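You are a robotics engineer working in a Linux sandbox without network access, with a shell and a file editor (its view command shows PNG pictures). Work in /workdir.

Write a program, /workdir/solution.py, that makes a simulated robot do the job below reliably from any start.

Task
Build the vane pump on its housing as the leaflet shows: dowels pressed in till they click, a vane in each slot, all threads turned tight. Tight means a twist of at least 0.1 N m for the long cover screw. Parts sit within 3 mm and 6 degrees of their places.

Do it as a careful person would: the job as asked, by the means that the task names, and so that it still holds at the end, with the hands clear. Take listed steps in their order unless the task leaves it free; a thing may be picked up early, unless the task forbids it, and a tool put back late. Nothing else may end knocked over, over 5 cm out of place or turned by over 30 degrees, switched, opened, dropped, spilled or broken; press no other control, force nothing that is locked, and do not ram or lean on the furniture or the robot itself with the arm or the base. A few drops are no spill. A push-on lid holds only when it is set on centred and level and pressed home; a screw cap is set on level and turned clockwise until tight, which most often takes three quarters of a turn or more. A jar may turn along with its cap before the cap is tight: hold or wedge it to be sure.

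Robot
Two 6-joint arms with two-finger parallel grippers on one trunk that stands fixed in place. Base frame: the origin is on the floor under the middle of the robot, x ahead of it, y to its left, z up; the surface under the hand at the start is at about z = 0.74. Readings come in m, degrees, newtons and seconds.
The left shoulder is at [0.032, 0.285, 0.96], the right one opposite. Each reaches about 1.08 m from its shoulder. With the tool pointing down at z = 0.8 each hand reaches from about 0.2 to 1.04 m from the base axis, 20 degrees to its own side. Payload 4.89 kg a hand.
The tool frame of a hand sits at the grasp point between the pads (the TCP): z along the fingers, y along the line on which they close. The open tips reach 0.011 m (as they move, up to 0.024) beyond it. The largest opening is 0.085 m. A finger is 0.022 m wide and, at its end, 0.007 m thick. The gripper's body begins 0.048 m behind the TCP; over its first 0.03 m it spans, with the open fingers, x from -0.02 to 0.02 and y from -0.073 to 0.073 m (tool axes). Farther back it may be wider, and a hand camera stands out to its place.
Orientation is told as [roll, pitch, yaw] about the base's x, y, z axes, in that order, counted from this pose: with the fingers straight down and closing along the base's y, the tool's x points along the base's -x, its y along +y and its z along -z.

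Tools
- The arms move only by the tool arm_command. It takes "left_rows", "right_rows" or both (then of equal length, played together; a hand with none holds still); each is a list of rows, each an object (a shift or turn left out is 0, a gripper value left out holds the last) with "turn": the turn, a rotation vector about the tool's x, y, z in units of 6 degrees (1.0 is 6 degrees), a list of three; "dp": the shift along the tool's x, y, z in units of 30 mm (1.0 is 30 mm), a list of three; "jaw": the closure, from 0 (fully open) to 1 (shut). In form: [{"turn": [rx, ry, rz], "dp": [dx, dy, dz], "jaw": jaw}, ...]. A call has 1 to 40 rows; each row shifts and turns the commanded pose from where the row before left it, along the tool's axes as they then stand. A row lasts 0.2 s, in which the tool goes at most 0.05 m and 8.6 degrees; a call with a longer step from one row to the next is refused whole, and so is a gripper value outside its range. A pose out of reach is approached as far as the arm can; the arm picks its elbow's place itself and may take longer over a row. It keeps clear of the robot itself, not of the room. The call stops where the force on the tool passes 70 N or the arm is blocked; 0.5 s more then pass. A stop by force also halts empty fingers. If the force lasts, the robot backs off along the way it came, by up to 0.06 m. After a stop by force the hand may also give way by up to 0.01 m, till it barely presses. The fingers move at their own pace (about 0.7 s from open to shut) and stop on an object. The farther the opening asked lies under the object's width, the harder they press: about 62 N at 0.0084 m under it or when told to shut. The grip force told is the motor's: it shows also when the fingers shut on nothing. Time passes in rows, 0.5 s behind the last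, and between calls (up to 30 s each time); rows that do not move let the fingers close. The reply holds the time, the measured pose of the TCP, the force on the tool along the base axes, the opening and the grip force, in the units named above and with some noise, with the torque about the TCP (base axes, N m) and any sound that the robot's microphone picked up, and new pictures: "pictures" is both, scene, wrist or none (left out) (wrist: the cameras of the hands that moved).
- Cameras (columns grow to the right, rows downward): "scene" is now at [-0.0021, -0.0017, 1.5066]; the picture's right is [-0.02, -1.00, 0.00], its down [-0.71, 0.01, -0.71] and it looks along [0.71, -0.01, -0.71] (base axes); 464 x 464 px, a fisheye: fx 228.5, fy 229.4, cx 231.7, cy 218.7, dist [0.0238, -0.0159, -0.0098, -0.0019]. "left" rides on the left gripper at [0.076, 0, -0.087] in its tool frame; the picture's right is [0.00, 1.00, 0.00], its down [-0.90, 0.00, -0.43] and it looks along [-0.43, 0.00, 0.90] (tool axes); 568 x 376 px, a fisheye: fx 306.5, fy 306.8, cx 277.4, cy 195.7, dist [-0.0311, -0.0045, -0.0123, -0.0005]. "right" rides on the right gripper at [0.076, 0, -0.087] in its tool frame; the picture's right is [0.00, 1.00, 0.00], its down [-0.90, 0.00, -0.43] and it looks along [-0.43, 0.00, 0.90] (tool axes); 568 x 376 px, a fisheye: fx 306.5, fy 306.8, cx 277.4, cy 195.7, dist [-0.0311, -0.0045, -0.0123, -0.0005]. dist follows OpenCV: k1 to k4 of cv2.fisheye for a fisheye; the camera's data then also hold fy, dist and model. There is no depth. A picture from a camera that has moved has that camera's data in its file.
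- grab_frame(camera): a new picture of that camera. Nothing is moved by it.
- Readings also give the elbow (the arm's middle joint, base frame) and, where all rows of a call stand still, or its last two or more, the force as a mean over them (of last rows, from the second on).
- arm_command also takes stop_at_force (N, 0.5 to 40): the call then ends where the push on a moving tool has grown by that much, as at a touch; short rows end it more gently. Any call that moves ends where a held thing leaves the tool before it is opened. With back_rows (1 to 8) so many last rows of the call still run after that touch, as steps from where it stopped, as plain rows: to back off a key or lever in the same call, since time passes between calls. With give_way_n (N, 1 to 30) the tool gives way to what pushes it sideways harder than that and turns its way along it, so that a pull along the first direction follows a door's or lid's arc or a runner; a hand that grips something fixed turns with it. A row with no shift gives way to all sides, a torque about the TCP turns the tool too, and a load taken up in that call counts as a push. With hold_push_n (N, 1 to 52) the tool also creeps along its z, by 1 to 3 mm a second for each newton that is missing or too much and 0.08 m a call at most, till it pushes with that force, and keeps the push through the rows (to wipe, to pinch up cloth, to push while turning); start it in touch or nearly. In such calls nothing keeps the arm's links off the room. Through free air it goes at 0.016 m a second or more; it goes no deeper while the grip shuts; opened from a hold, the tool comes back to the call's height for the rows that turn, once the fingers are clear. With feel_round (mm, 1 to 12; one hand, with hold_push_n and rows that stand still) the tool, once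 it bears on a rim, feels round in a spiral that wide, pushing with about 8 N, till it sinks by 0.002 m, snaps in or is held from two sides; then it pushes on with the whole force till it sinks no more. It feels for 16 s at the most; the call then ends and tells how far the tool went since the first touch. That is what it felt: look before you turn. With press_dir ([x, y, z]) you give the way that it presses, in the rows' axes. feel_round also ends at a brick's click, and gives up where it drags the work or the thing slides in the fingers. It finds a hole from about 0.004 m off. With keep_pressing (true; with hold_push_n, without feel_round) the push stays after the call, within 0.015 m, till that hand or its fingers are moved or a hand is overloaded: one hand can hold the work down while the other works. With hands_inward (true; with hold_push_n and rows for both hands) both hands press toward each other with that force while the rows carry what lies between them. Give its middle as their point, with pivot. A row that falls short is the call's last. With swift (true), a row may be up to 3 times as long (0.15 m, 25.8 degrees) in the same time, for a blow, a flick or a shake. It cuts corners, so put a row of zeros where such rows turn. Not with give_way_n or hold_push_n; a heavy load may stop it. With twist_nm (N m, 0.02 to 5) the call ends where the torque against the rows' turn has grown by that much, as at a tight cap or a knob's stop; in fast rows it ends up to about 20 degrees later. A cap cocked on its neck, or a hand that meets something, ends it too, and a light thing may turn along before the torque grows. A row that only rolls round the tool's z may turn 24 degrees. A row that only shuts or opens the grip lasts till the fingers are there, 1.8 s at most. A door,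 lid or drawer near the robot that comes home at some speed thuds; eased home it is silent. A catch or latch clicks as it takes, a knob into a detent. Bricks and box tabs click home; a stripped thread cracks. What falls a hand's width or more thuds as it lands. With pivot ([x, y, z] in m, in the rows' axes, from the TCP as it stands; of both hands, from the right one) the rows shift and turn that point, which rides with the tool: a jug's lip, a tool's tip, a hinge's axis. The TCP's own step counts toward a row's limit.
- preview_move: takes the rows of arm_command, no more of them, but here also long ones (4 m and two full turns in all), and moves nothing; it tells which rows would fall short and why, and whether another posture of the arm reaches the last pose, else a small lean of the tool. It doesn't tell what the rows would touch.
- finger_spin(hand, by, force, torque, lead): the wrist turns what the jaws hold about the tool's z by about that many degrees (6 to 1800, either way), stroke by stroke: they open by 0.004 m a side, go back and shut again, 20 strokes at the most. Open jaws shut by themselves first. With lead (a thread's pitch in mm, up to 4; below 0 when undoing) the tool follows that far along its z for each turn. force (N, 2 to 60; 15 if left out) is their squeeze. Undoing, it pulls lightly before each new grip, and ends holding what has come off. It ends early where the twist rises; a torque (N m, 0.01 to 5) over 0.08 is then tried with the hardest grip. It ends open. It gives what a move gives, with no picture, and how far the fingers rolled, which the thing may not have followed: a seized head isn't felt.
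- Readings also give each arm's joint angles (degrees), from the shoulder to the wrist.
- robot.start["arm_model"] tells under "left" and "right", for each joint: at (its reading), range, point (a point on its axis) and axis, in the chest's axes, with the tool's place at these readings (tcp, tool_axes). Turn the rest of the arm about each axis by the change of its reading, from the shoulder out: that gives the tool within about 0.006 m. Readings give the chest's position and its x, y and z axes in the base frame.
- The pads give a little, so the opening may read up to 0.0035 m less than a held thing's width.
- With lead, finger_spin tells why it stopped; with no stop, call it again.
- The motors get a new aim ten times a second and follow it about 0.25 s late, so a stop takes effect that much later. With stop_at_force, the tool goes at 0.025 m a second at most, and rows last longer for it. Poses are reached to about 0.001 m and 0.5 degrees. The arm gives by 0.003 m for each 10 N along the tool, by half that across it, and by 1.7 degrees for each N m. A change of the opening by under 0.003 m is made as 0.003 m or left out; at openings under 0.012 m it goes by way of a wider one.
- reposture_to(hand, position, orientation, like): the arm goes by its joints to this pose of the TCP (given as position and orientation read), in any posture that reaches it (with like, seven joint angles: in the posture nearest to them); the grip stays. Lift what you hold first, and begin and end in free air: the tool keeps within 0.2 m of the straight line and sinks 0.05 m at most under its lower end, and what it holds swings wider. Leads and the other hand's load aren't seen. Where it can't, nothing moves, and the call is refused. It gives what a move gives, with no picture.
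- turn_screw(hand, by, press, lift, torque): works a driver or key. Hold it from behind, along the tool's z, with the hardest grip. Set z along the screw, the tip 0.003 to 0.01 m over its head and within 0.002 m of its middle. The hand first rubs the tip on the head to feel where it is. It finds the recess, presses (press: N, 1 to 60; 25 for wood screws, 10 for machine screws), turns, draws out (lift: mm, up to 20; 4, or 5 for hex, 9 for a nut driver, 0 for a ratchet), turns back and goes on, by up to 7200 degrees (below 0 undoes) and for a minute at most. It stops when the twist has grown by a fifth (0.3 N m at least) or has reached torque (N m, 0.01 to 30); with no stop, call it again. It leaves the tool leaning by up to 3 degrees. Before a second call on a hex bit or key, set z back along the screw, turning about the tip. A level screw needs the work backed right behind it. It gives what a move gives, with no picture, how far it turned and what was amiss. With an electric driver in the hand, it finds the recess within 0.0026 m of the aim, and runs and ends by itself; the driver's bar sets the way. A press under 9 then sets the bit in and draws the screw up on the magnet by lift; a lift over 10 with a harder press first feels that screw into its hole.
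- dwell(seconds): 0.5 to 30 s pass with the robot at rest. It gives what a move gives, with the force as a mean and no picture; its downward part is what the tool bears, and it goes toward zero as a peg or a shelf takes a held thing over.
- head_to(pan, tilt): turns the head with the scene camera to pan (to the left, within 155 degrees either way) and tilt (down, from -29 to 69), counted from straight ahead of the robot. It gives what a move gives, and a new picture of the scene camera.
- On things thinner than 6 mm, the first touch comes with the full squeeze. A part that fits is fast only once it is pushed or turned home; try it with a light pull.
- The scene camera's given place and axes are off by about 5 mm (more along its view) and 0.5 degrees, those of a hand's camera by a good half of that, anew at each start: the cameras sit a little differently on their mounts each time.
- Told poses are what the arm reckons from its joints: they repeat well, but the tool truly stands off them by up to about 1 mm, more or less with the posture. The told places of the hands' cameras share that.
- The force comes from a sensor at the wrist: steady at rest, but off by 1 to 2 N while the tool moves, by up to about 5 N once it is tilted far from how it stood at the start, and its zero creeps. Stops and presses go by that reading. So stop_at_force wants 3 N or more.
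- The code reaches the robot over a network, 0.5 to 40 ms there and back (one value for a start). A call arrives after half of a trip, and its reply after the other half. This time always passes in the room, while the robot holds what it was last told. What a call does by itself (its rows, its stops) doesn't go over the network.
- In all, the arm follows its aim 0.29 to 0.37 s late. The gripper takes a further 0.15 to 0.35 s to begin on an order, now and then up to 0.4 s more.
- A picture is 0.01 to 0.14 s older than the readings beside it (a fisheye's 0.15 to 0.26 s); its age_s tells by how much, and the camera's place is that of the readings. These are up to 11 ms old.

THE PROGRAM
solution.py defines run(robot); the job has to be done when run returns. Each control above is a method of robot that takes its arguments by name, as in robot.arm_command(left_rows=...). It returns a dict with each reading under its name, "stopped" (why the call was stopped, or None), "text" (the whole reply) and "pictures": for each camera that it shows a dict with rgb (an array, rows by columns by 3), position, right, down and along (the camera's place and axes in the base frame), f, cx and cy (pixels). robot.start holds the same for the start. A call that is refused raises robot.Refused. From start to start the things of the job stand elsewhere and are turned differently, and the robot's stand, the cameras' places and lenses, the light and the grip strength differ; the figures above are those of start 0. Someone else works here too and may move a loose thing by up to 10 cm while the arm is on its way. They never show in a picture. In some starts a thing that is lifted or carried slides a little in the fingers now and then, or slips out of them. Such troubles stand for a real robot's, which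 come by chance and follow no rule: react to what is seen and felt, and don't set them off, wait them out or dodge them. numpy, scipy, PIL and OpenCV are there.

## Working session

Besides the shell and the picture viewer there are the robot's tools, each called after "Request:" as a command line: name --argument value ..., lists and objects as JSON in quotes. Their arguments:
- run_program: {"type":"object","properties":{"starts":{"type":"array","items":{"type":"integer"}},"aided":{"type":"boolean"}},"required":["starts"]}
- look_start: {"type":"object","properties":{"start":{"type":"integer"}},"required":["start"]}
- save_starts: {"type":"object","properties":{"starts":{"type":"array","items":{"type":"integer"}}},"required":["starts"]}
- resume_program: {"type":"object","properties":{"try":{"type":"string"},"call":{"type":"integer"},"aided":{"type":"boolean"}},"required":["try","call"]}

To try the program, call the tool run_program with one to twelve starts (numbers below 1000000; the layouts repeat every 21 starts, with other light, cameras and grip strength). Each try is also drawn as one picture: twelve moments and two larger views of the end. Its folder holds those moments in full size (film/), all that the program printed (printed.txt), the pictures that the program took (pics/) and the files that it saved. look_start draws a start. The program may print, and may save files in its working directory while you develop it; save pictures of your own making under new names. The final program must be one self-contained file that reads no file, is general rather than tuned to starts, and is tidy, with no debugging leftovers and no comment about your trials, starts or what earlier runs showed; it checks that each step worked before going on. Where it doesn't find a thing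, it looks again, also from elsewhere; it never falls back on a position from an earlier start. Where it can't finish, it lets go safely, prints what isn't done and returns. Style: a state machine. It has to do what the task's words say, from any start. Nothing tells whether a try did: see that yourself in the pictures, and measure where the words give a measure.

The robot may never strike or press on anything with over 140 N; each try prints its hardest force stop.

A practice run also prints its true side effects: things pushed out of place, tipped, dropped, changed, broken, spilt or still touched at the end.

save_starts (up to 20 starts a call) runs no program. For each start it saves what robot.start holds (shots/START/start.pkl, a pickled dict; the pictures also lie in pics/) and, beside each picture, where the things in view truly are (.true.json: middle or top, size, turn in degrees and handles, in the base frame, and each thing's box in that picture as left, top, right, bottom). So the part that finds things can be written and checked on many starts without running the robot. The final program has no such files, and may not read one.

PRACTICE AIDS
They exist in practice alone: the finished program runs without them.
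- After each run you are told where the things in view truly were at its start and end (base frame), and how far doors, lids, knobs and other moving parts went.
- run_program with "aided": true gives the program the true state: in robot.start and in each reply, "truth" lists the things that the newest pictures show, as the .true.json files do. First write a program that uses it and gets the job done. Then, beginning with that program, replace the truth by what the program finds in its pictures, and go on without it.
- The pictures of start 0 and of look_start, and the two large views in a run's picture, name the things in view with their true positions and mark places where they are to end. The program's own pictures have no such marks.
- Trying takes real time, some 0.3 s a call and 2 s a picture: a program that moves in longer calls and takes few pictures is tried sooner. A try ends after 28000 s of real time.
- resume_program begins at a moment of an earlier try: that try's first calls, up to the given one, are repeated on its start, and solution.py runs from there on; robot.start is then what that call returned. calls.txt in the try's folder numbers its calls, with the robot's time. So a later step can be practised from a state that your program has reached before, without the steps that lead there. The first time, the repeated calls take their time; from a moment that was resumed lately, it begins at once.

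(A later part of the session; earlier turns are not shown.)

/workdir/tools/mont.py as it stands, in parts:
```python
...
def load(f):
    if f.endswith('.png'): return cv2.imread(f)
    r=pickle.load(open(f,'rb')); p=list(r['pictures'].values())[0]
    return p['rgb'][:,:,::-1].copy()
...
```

View /workdir/view/a.png

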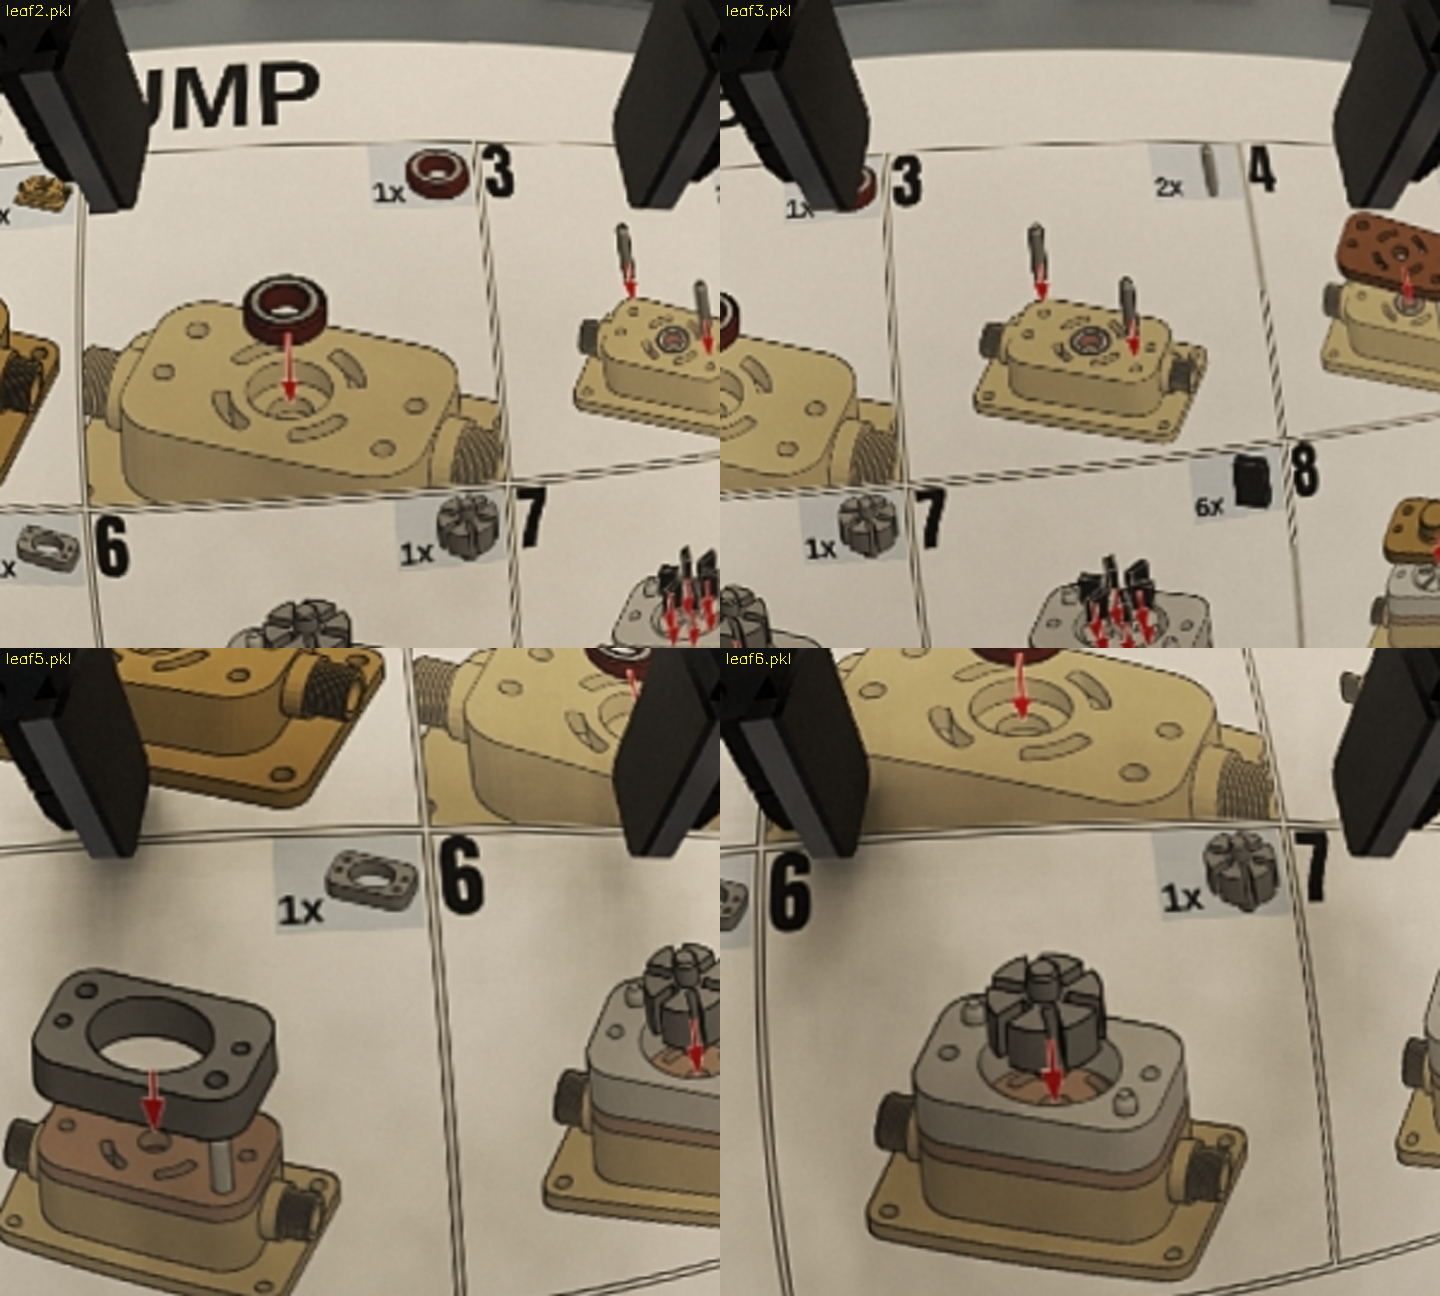

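View /workdir/view/b.png

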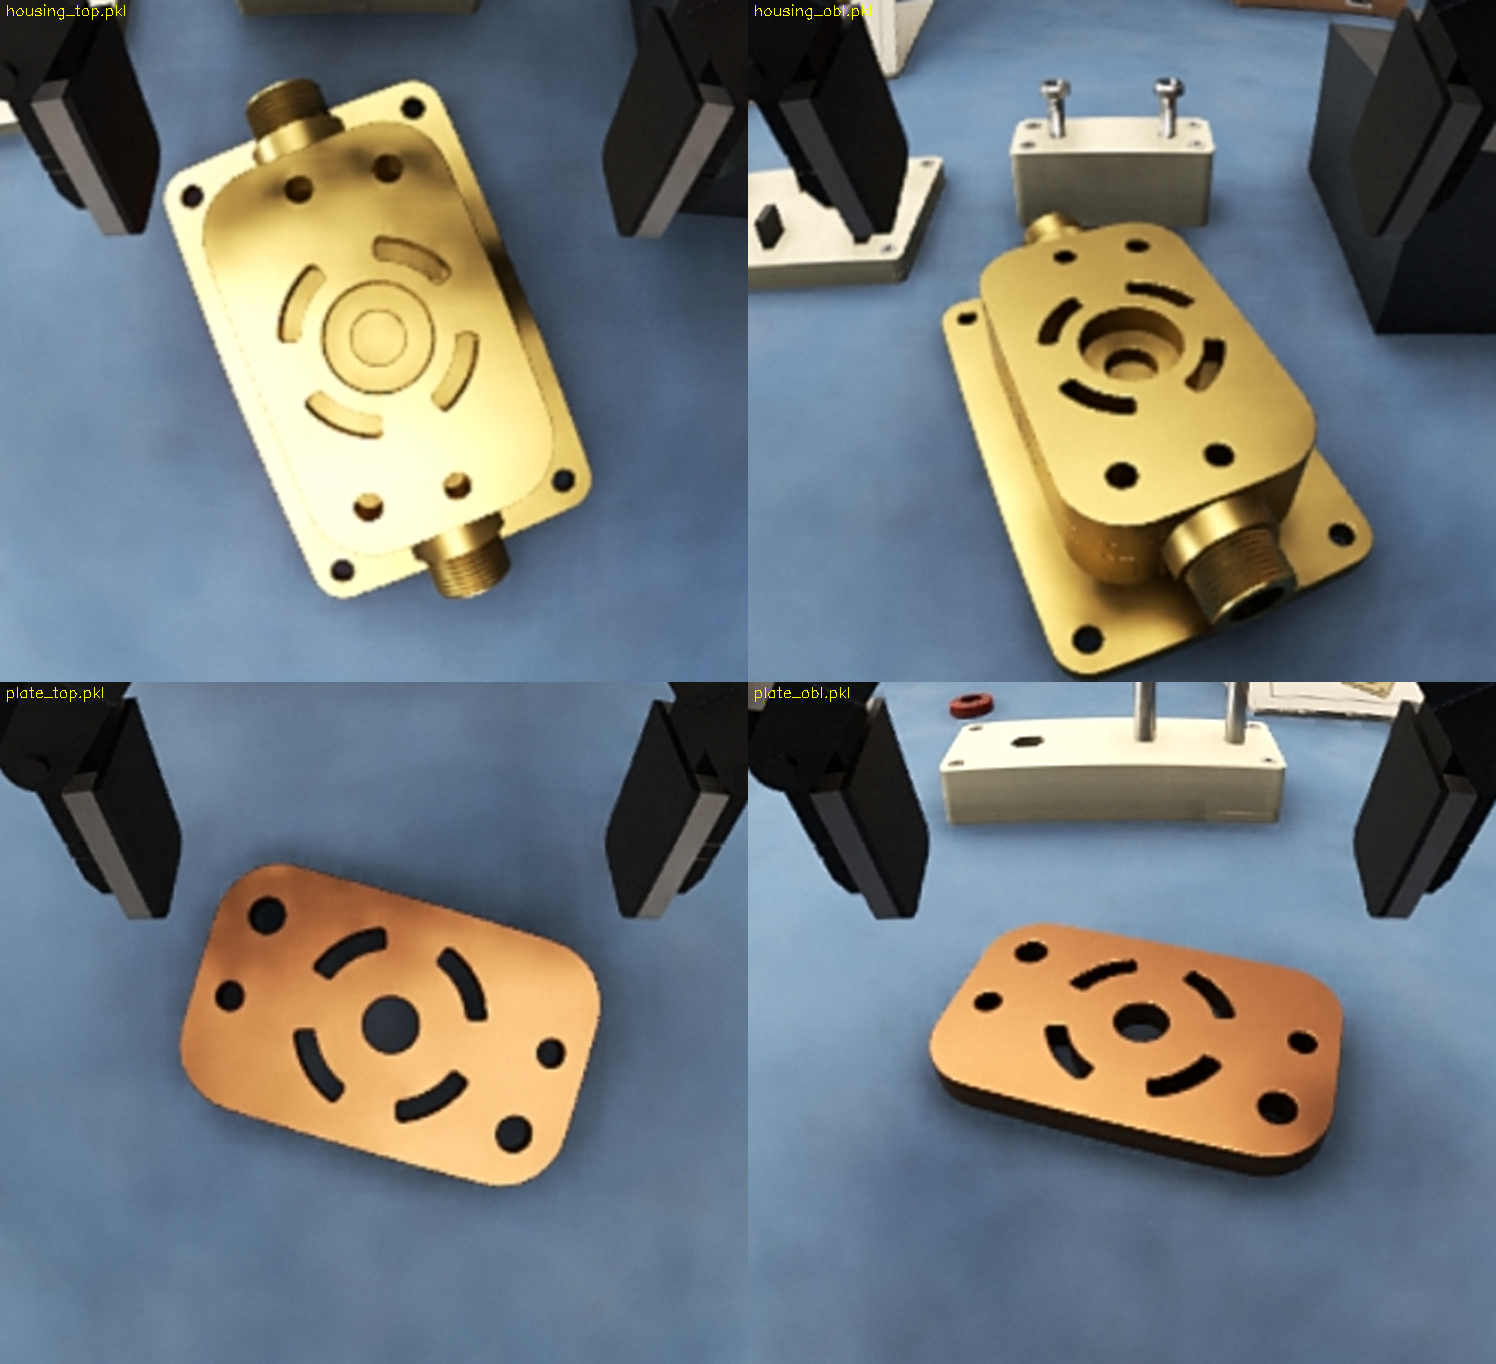

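View /workdir/view/c.png

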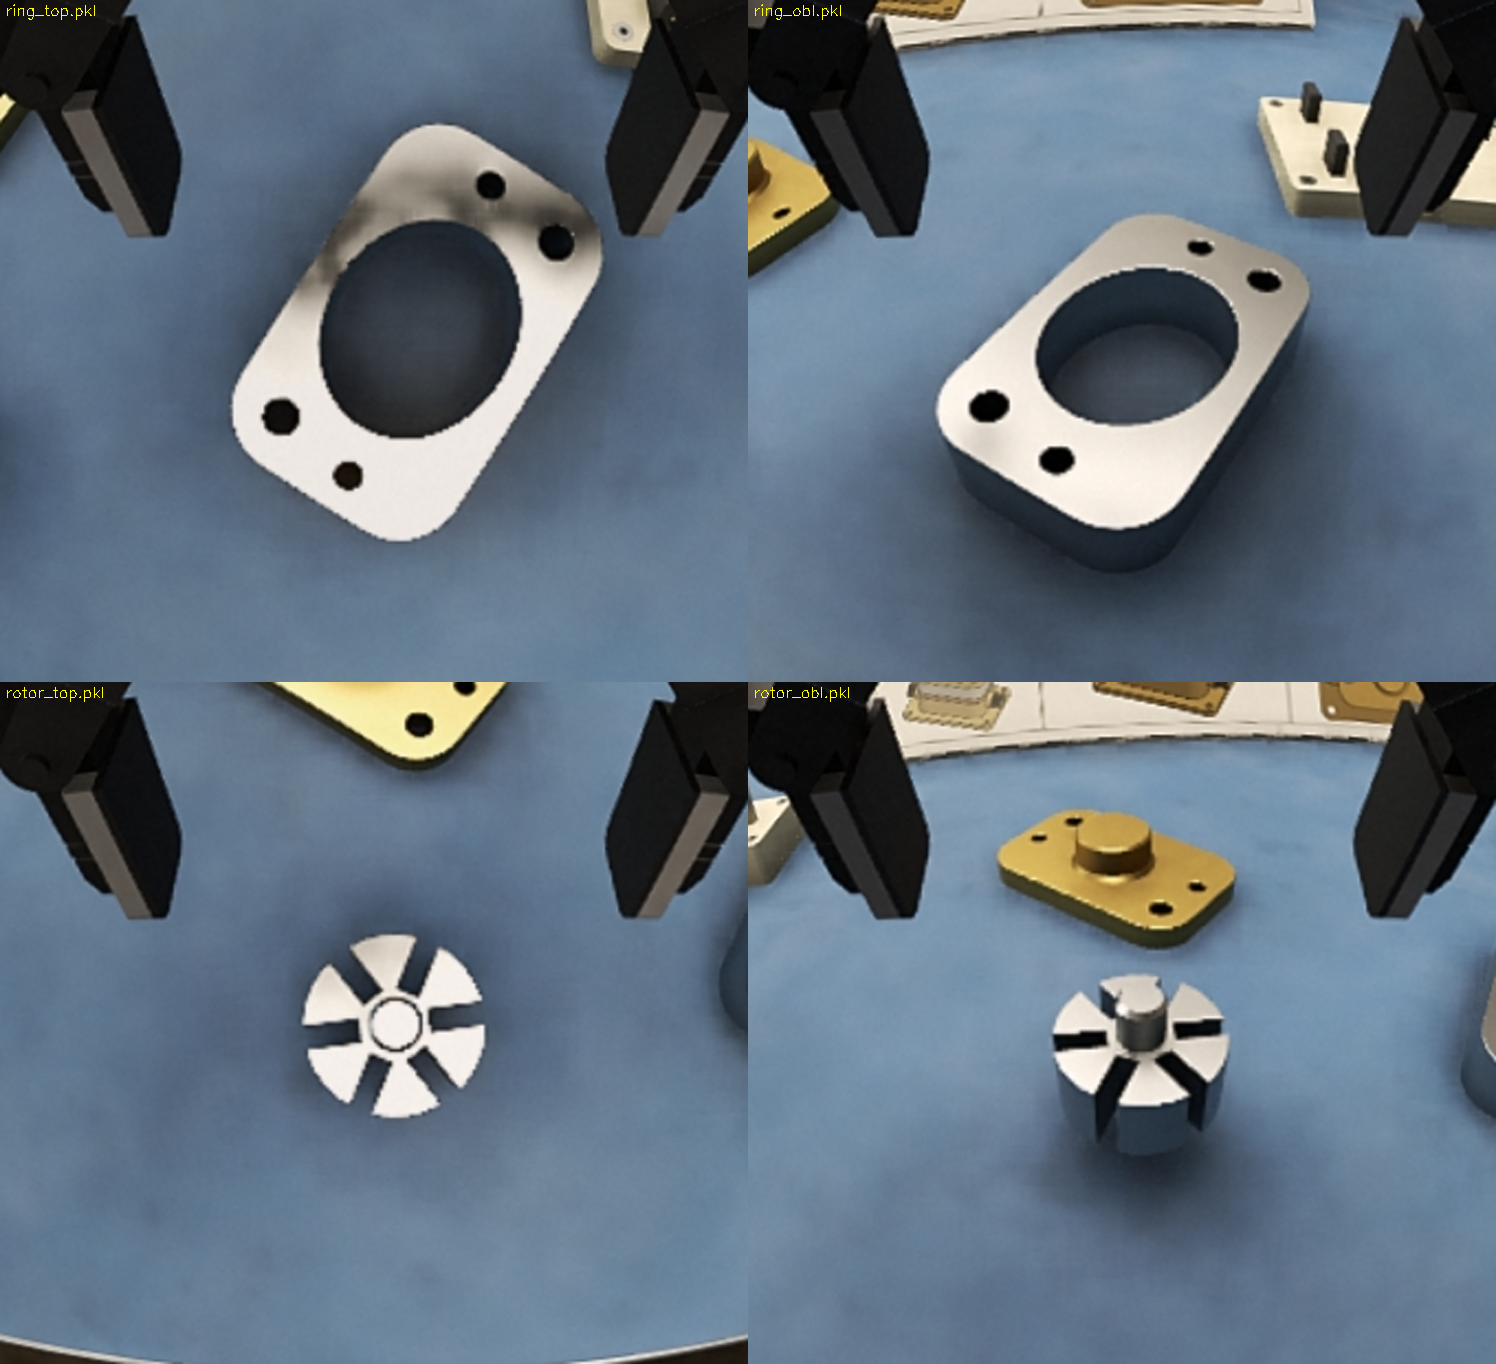

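View /workdir/view/d.png

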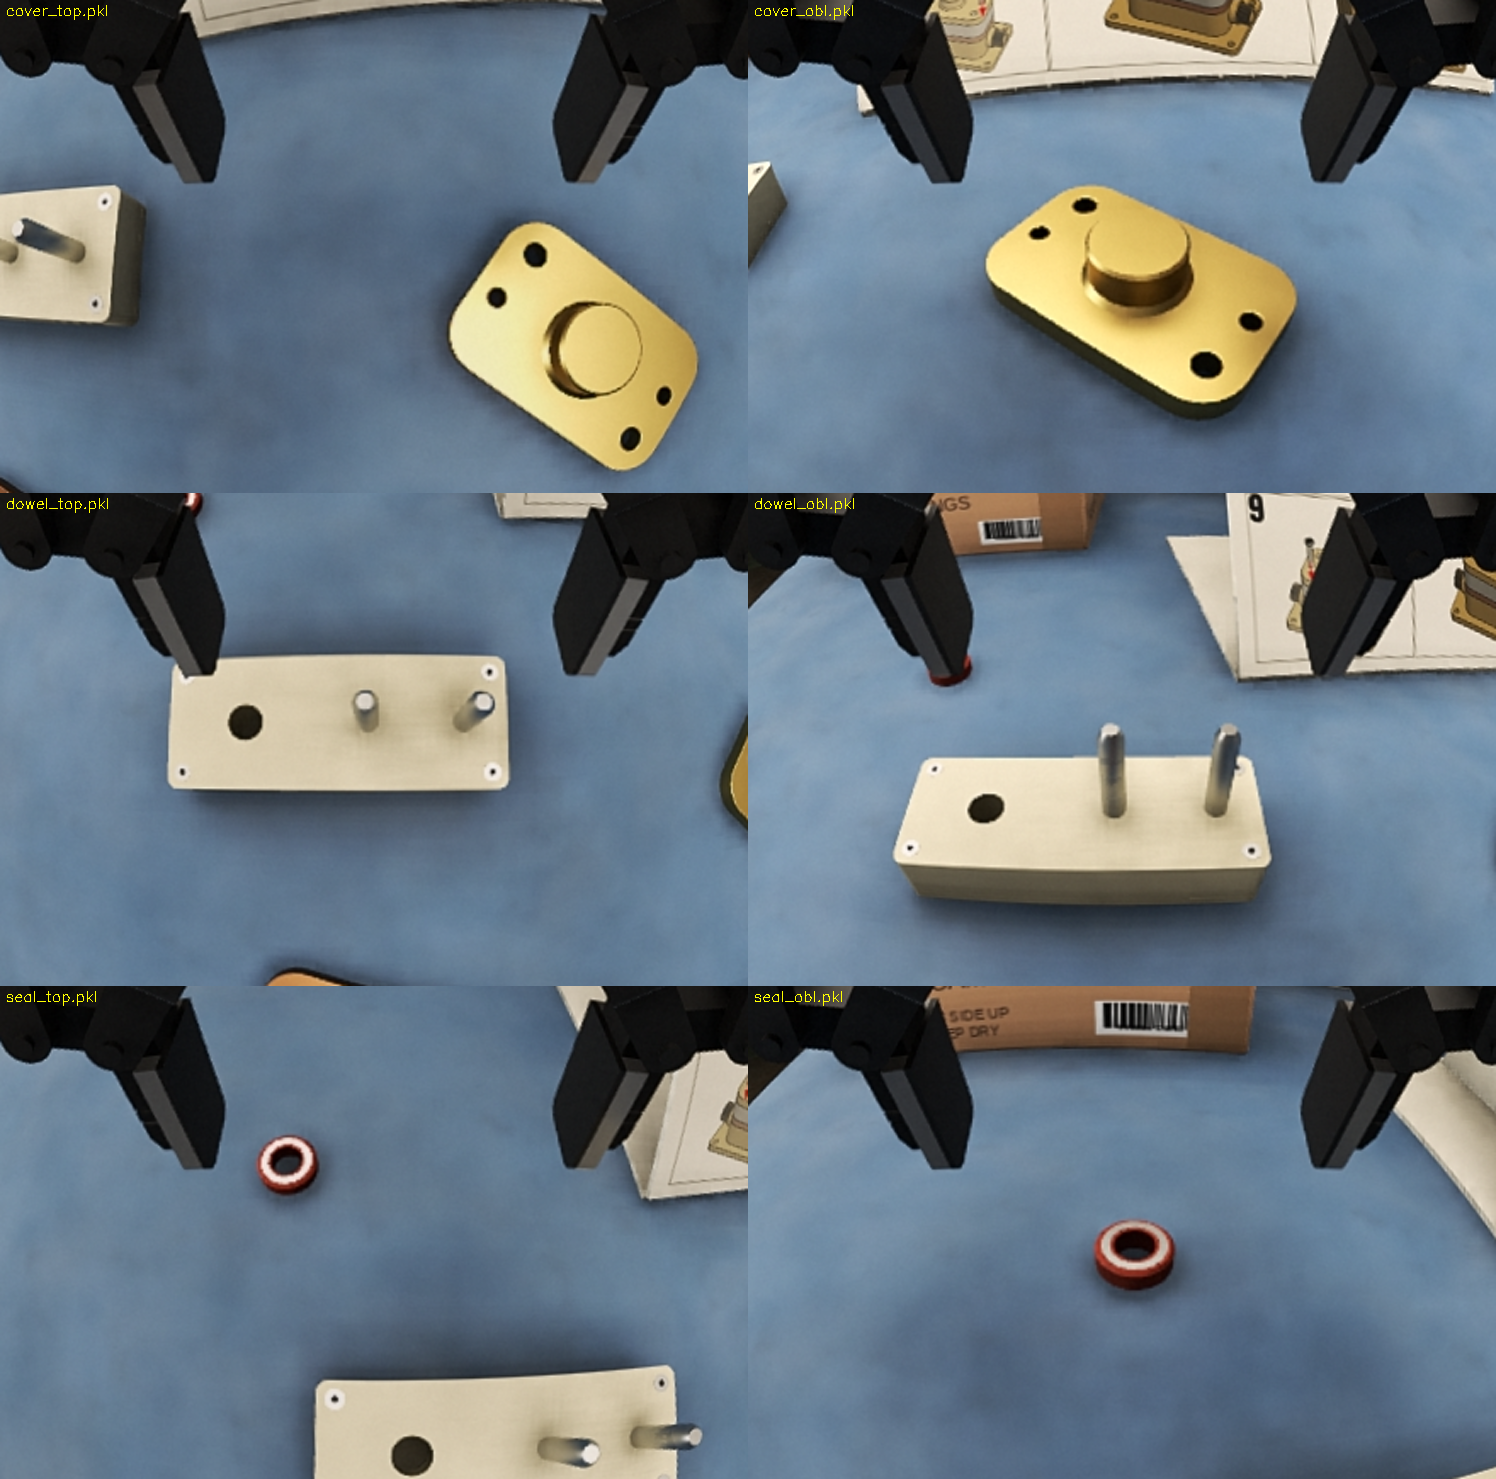

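View /workdir/view/e.png

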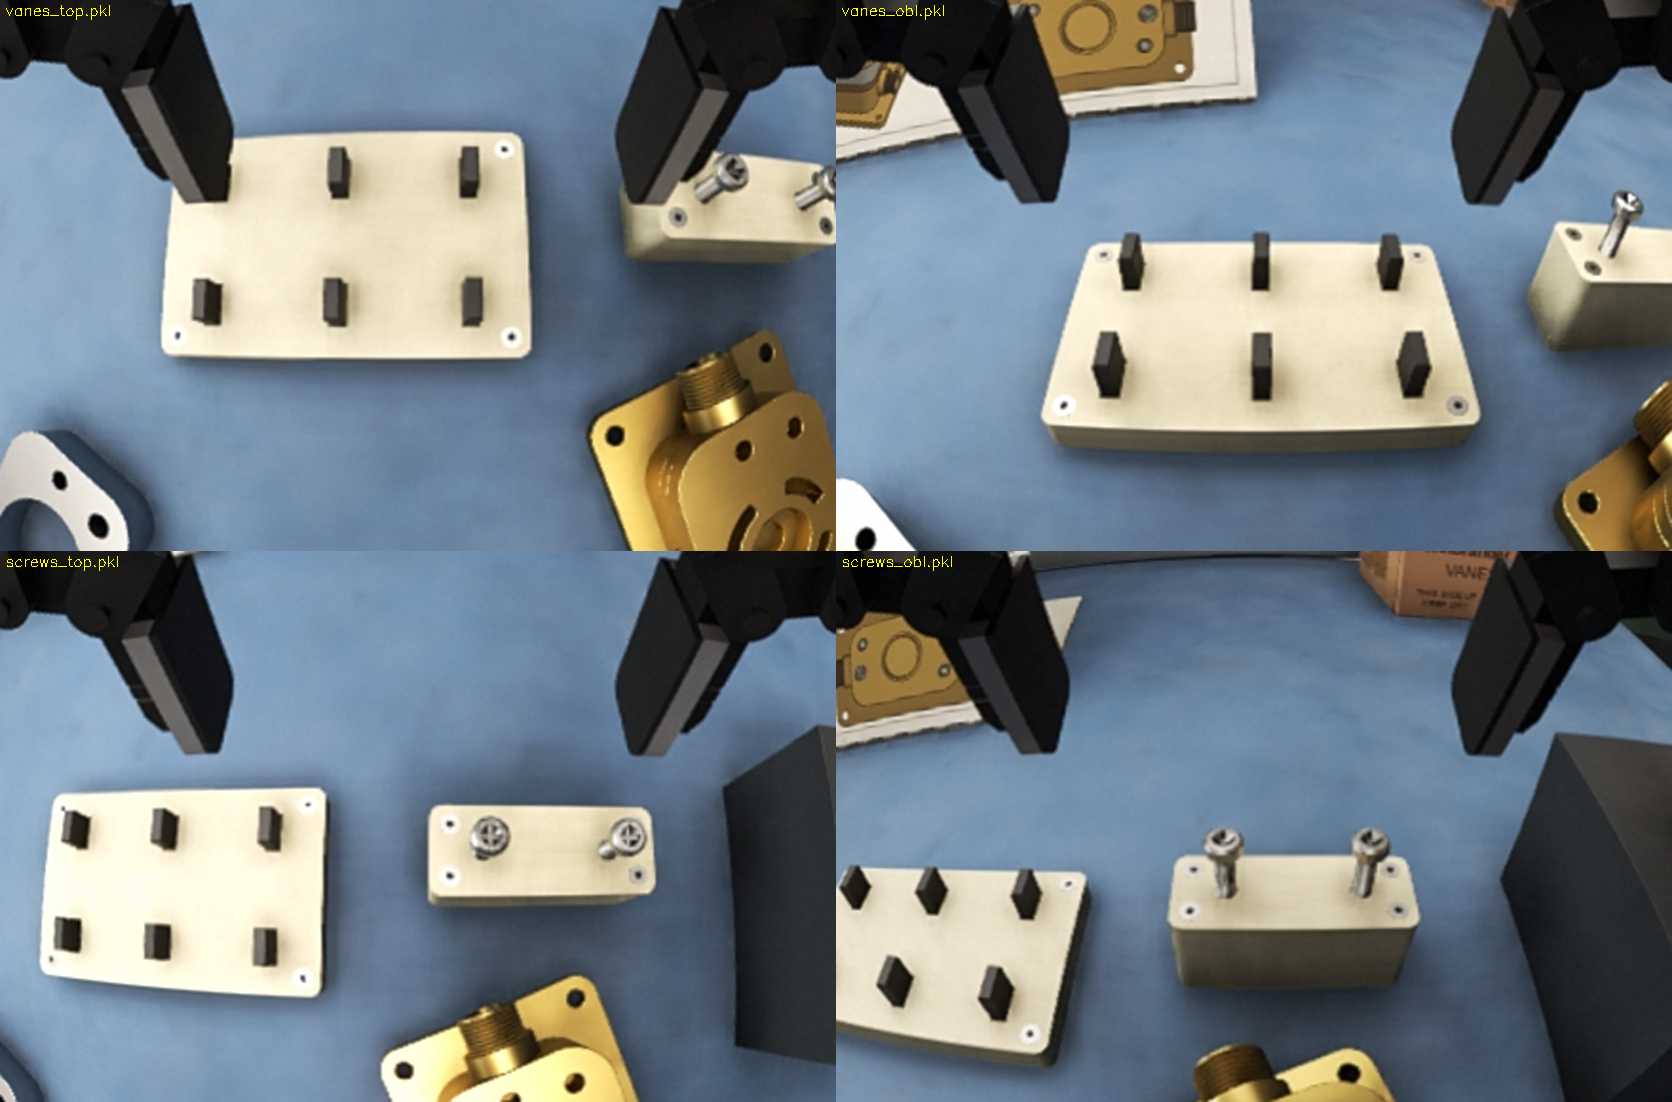

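View /workdir/view/f.png

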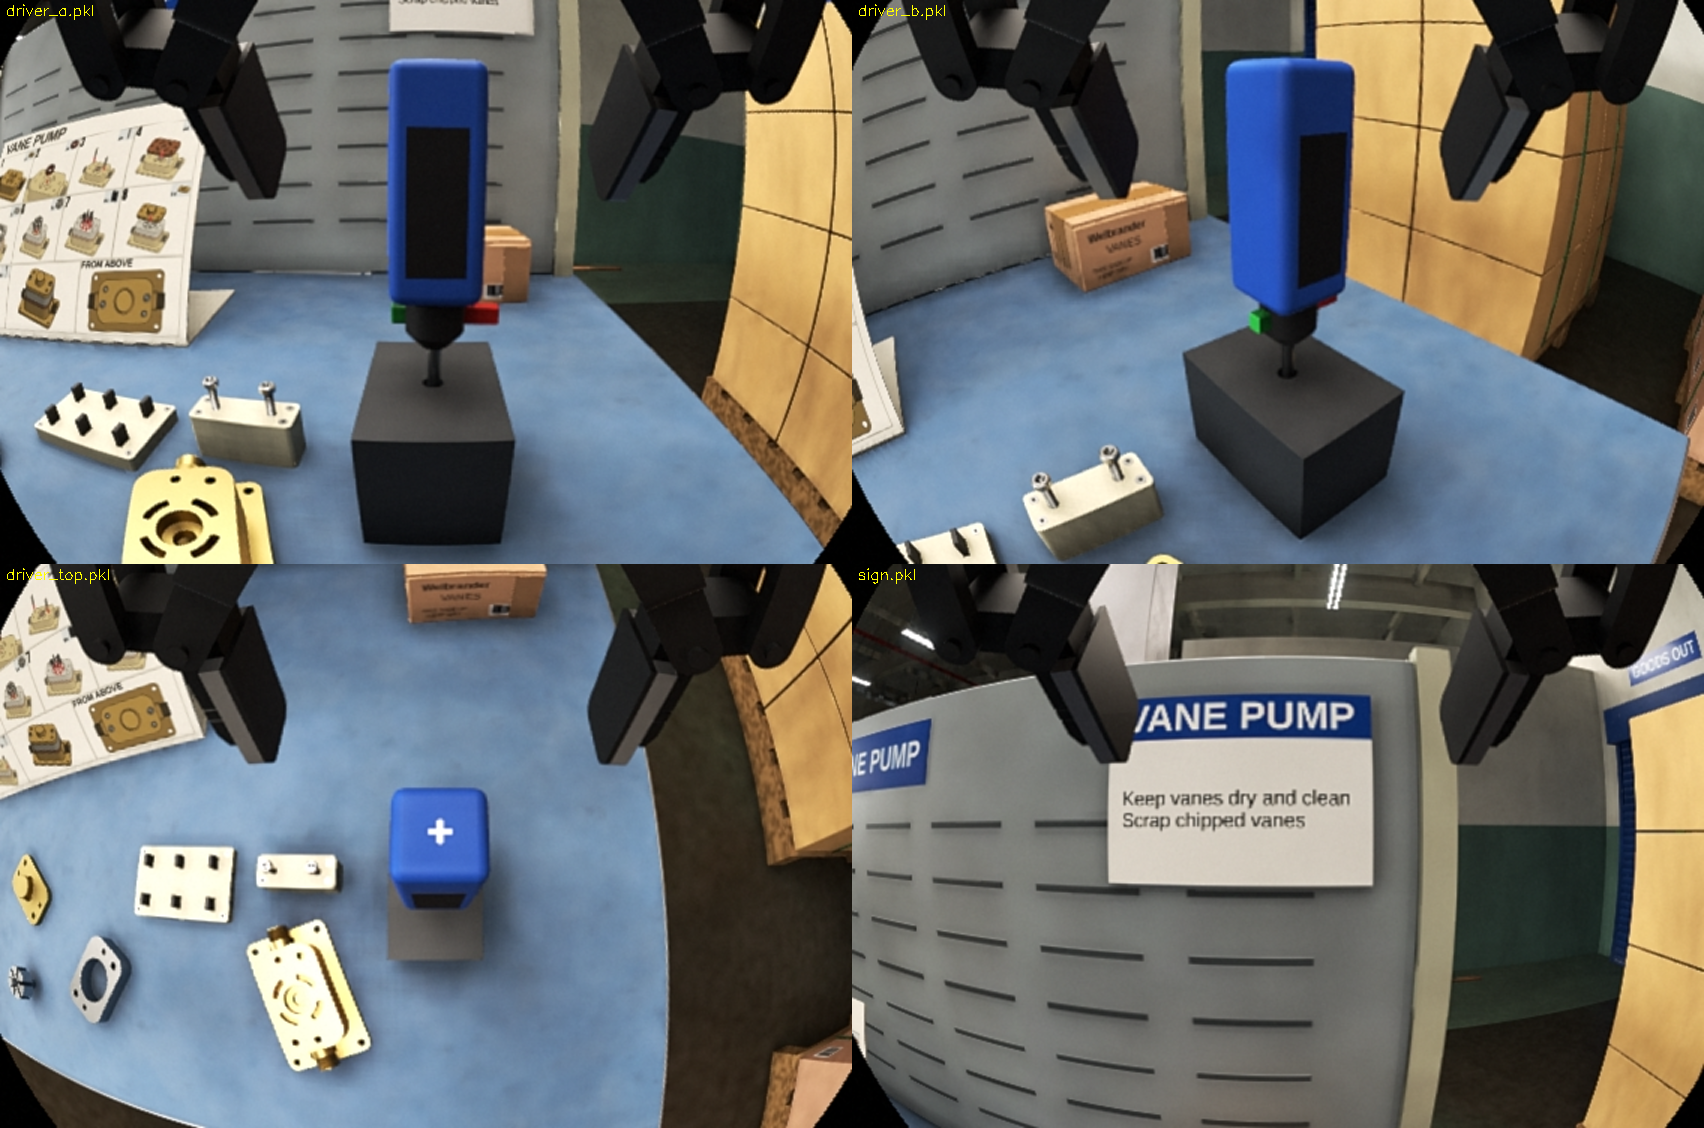

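```bash
cd /workdir; cat > tools/cam.py <<'E'
import numpy as np, cv2, pickle, json
class Cam:
    def __init__(s,p):
        s.rgb=p['rgb']; s.p=np.array(p['position'],float)
        M=np.array([p['right'],p['down'],p['along']],float).T
        u,_,vt=np.linalg.svd(M); s.R=u@vt
        s.f=np.array([p['f'],p['fy']]); s.c=np.array([p['cx'],p['cy']]); s.k=np.array(p['dist'])
    def proj(s,P):
        q=(np.asarray(P)-s.p)@s.R
        r=np.hypot(q[...,0],q[...,1])+1e-12; t=np.arctan2(r,q[...,2]); t2=t*t
        td=t*(1+t2*(s.k[0]+t2*(s.k[1]+t2*(s.k[2]+t2*s.k[3]))))
        return q[...,:2]*(td/r)[...,None]*s.f+s.c
    def ray(s,uv):
        d=(np.asarray(uv,float)-s.c)/s.f; td=np.hypot(d[...,0],d[...,1])+1e-12; t=td.copy()
        for _ in range(8):
            t2=t*t; t=td/(1+t2*(s.k[0]+t2*(s.k[1]+t2*(s.k[2]+t2*s.k[3]))))
        return np.concatenate([d*(np.sin(t)/td)[...,None],np.cos(t)[...,None]],-1)@s.R.T
    def onz(s,uv,z):
        r=s.ray(uv); return s.p+r*((z-s.p[2])/r[...,2])[...,None]
    def ortho(s,c,z,w,h,res,yaw=0):
        u,v=np.meshgrid((np.arange(int(w/res))-int(w/res)/2+.5)*res,-(np.arange(int(h/res))-int(h/res)/2+.5)*res)
        a=np.radians(yaw)
        P=np.stack([c[0]+u*np.cos(a)-v*np.sin(a),c[1]+u*np.sin(a)+v*np.cos(a),np.full_like(u,z)],-1)
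        m=s.proj(P).astype(np.float32)
        return cv2.remap(s.rgb,m[...,0],m[...,1],cv2.INTER_CUBIC)
def loadcam(f):
    if f.endswith('.png'):
        p=json.load(open(f[:-4]+'.json')); p['rgb']=cv2.imread(f)[:,:,::-1].copy(); return Cam(p)
    r=pickle.load(open(f,'rb')); return Cam(list(r['pictures'].values())[0])
def grid(im,res,step=0.01):
    im=im[:,:,::-1].copy(); h,w=im.shape[:2]; n=step/res
    ov=im.copy()
    for i in range(-20,21):
        x=int(w/2+i*n); y=int(h/2+i*n)
        cv2.line(ov,(x,0),(x,h),(0,255,0) if i else (0,0,255),1); cv2.line(ov,(0,y),(w,y),(0,255,0) if i else (0,0,255),1)
    return cv2.addWeighted(ov,0.4,im,0.6,0)
E
python3 -c "
import sys;sys.path.insert(0,'tools')
from cam import *
d='runs/004_start0/'
L=[('housing_top',(0.76,-0.256),0.774,-158),('housing_obl',(0.76,-0.256),0.774,-158),('plate_top',(0.737,0.361),0.748,-107),('ring_top',(0.747,-0.01),0.76,-33),('cover_obl',(0.838,0.147),0.752,-127),('rotor_top',(0.715,0.138),0.78,98)]
ims=[grid(loadcam(d+n+'.pkl').ortho(c,z,0.14,0.09,0.0002,y),0.0002) for n,c,z,y in L]
cv2.imwrite('view/a.png',np.vstack([np.hstack(ims[i:i+2]) for i in range(0,6,2)]))
r=pickle.load(open(d+'housing_top.pkl','rb')); print(r['truth'])
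r=pickle.load(open(d+'driver_a.pkl','rb')); print([t for t in r['truth'] if 'driver' in t['name'] or 'bar' in t['name'] or 'leaf' in t['name']])
"
```

```text
[{'name': 'vane pump housing', 'centre': [0.76, -0.256, 0.757], 'size': [0.13, 0.08, 0.034], 'yaw': -158.0, 'tilt': 0, 'foot_top_z': [0.74, 0.774]}, {'name': 'lip seal', 'centre': [0.979, 0.449, 0.744], 'size': [0.024, 0.024, 0.008], 'yaw': 163.0, 'tilt': 0, 'foot_top_z': [0.74, 0.748]}, {'name': 'bronze port plate', 'centre': [0.737, 0.361, 0.744], 'size': [0.092, 0.058, 0.008], 'yaw': -107.0, 'tilt': 0, 'foot_top_z': [0.74, 0.748]}, {'name': 'cam ring', 'centre': [0.747, -0.01, 0.75], 'size': [0.092, 0.058, 0.02], 'yaw': -33.0, 'tilt': 0, 'foot_top_z': [0.74, 0.76]}, {'name': 'slotted rotor', 'centre': [0.715, 0.138, 0.765], 'size': [0.041, 0.042, 0.051], 'yaw': 98.0, 'tilt': 0, 'foot_top_z': [0.74, 0.791]}, {'name': 'carbon vane', 'centre': [0.84, -0.08, 0.754], 'size': [0.012, 0.005, 0.02], 'yaw': 0.0, 'tilt': 0, 'foot_top_z': [0.744, 0.764]}, {'name': 'carbon vane', 'centre': [0.84, -0.12, 0.754], 'size': [0.012, 0.005, 0.02], 'yaw': 0.0, 'tilt': 0, 'foot_top_z': [0.744, 0.764]}, {'name': 'carbon vane', 'centre': [0.84, -0.16, 0.754], 'size': [0.012, 0.005, 0.02], 'yaw': 0.0, 'tilt': 0, 'foot_top_z': [0.744, 0.764]}, {'name': 'carbon vane', 'centre': [0.88, -0.08, 0.754], 'size': [0.012, 0.005, 0.02], 'yaw': 0.0, 'tilt': 0, 'foot_top_z': [0.744, 0.764]}, {'name': 'vane pump cover', 'centre': [0.838, 0.147, 0.752], 'size': [0.092, 0.058, 0.024], 'yaw': -127.0, 'tilt': 0, 'foot_top_z': [0.74, 0.764]}, {'name': 'stepped dowel', 'centre': [0.87, 0.358, 0.776], 'size': [0.008, 0.008, 0.046], 'yaw': -90.0, 'tilt': 0, 'foot_top_z': [0.753, 0.799]}, {'name': 'stepped dowel', 'centre': [0.87, 0.324, 0.776], 'size': [0.008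, 0.008, 0.046], 'yaw': -90.0, 'tilt': 0, 'foot_top_z': [0.753, 0.799]}, {'name': 'long cover screw', 'centre': [0.87, -0.23, 0.768], 'size': [0.011, 0.011, 0.049], 'yaw': -90.0, 'tilt': 0, 'foot_top_z': [0.744, 0.793]}, {'name': 'long cover screw', 'centre': [0.87, -0.27, 0.768], 'size': [0.011, 0.011, 0.049], 'yaw': -90.0, 'tilt': 0, 'foot_top_z': [0.744, 0.793]}, {'name': 'electric cross screwdriver shaft', 'centre': [0.85, -0.37, 0.795], 'moves': 'turns', 'axis': [0.0, -0.01, 1.0], 'pivot': [0.85, -0.37, 0.746], 'now': 0.0, 'shut_open': [0.0, 360.0]}, {'name': 'way bar (green end pushed in: it drives in; red: o', 'centre': [0.85, -0.376, 0.848], 'moves': 'slides', 'axis': [0.0, -1.0, -0.01], 'now': 0.005, 'shut_open': [-0.005, 0.005]}]
[]
```

View /workdir/view/a.png

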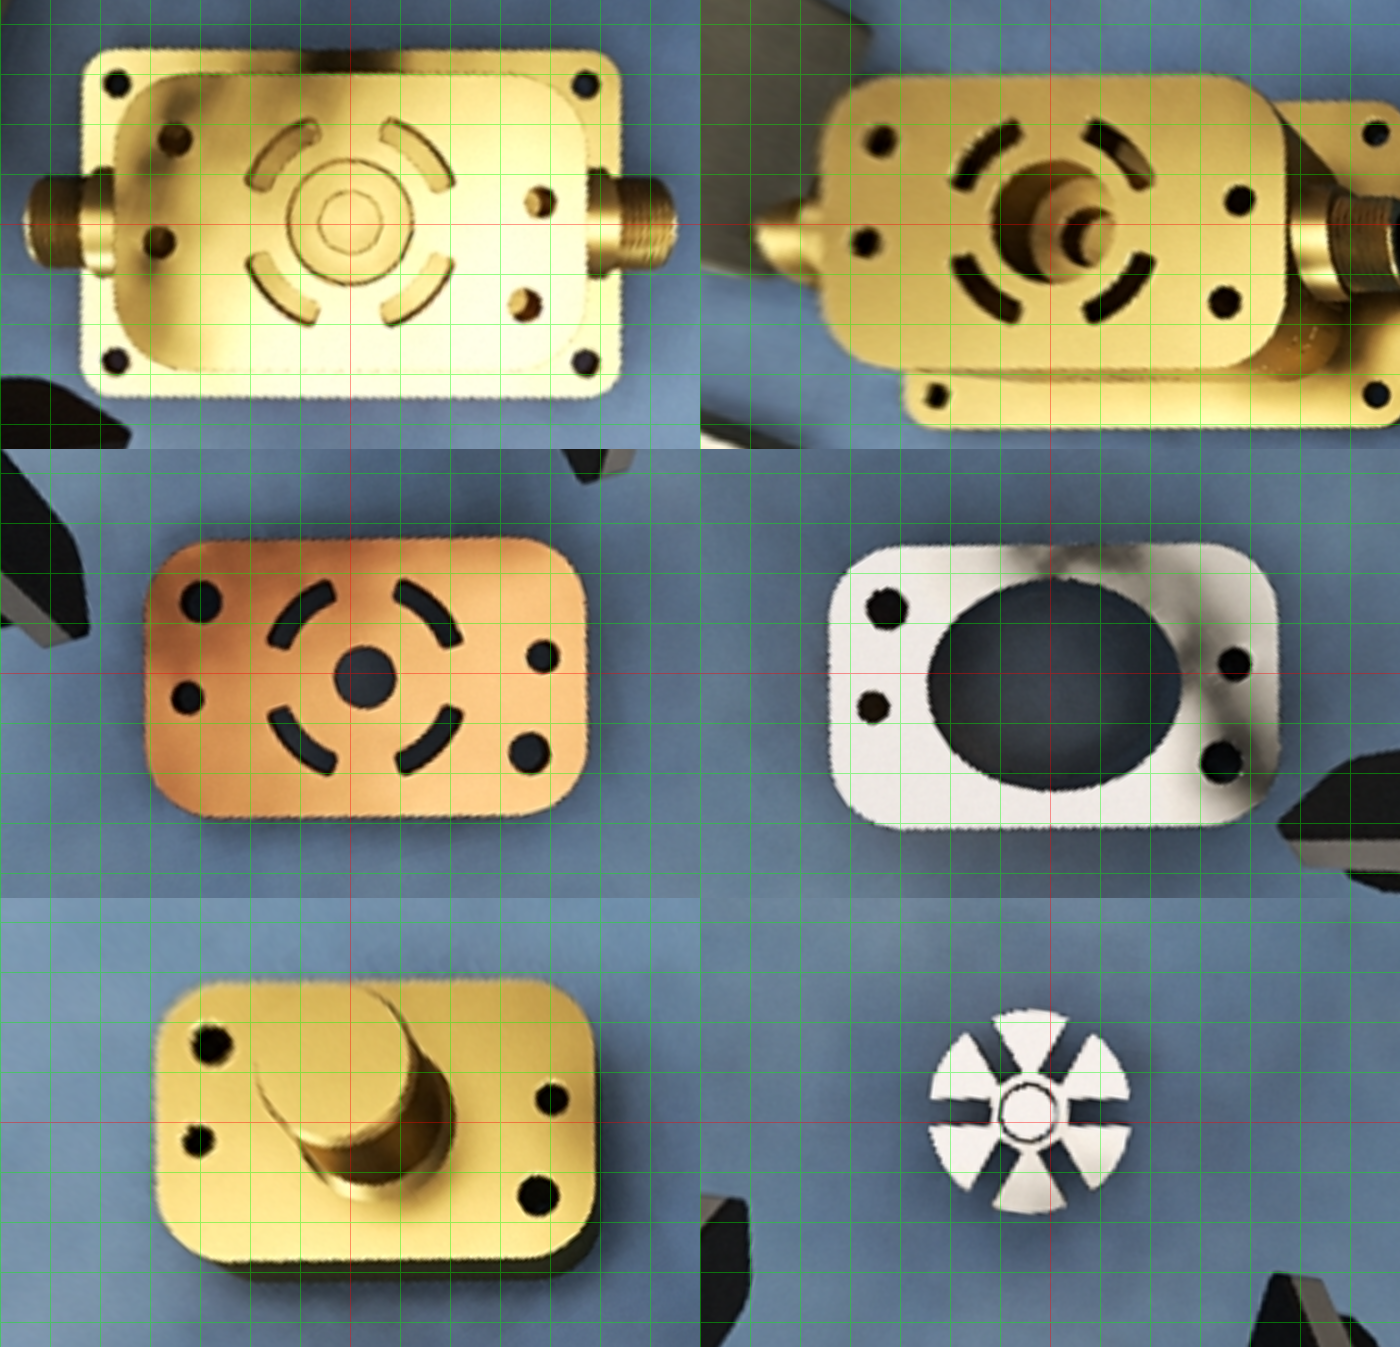

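```bash
cd /workdir; python3 -c "
import sys;sys.path.insert(0,'tools')
from cam import *
ims=[]
for s in range(20):
    c=Cam(pickle.load(open(f'shots/{s}/start.pkl','rb'))['pictures']['scene'])
    im=c.ortho((0.95,0),0.745,1.5,0.8,0.003,-90)[:,:,::-1].copy()
    cv2.putText(im,str(s),(5,20),0,0.7,(0,255,255),2); ims.append(im)
cv2.imwrite('view/a.png',np.vstack([np.hstack(ims[i:i+4]) for i in range(0,20,4)]))
"
```

```text
(no output)
```

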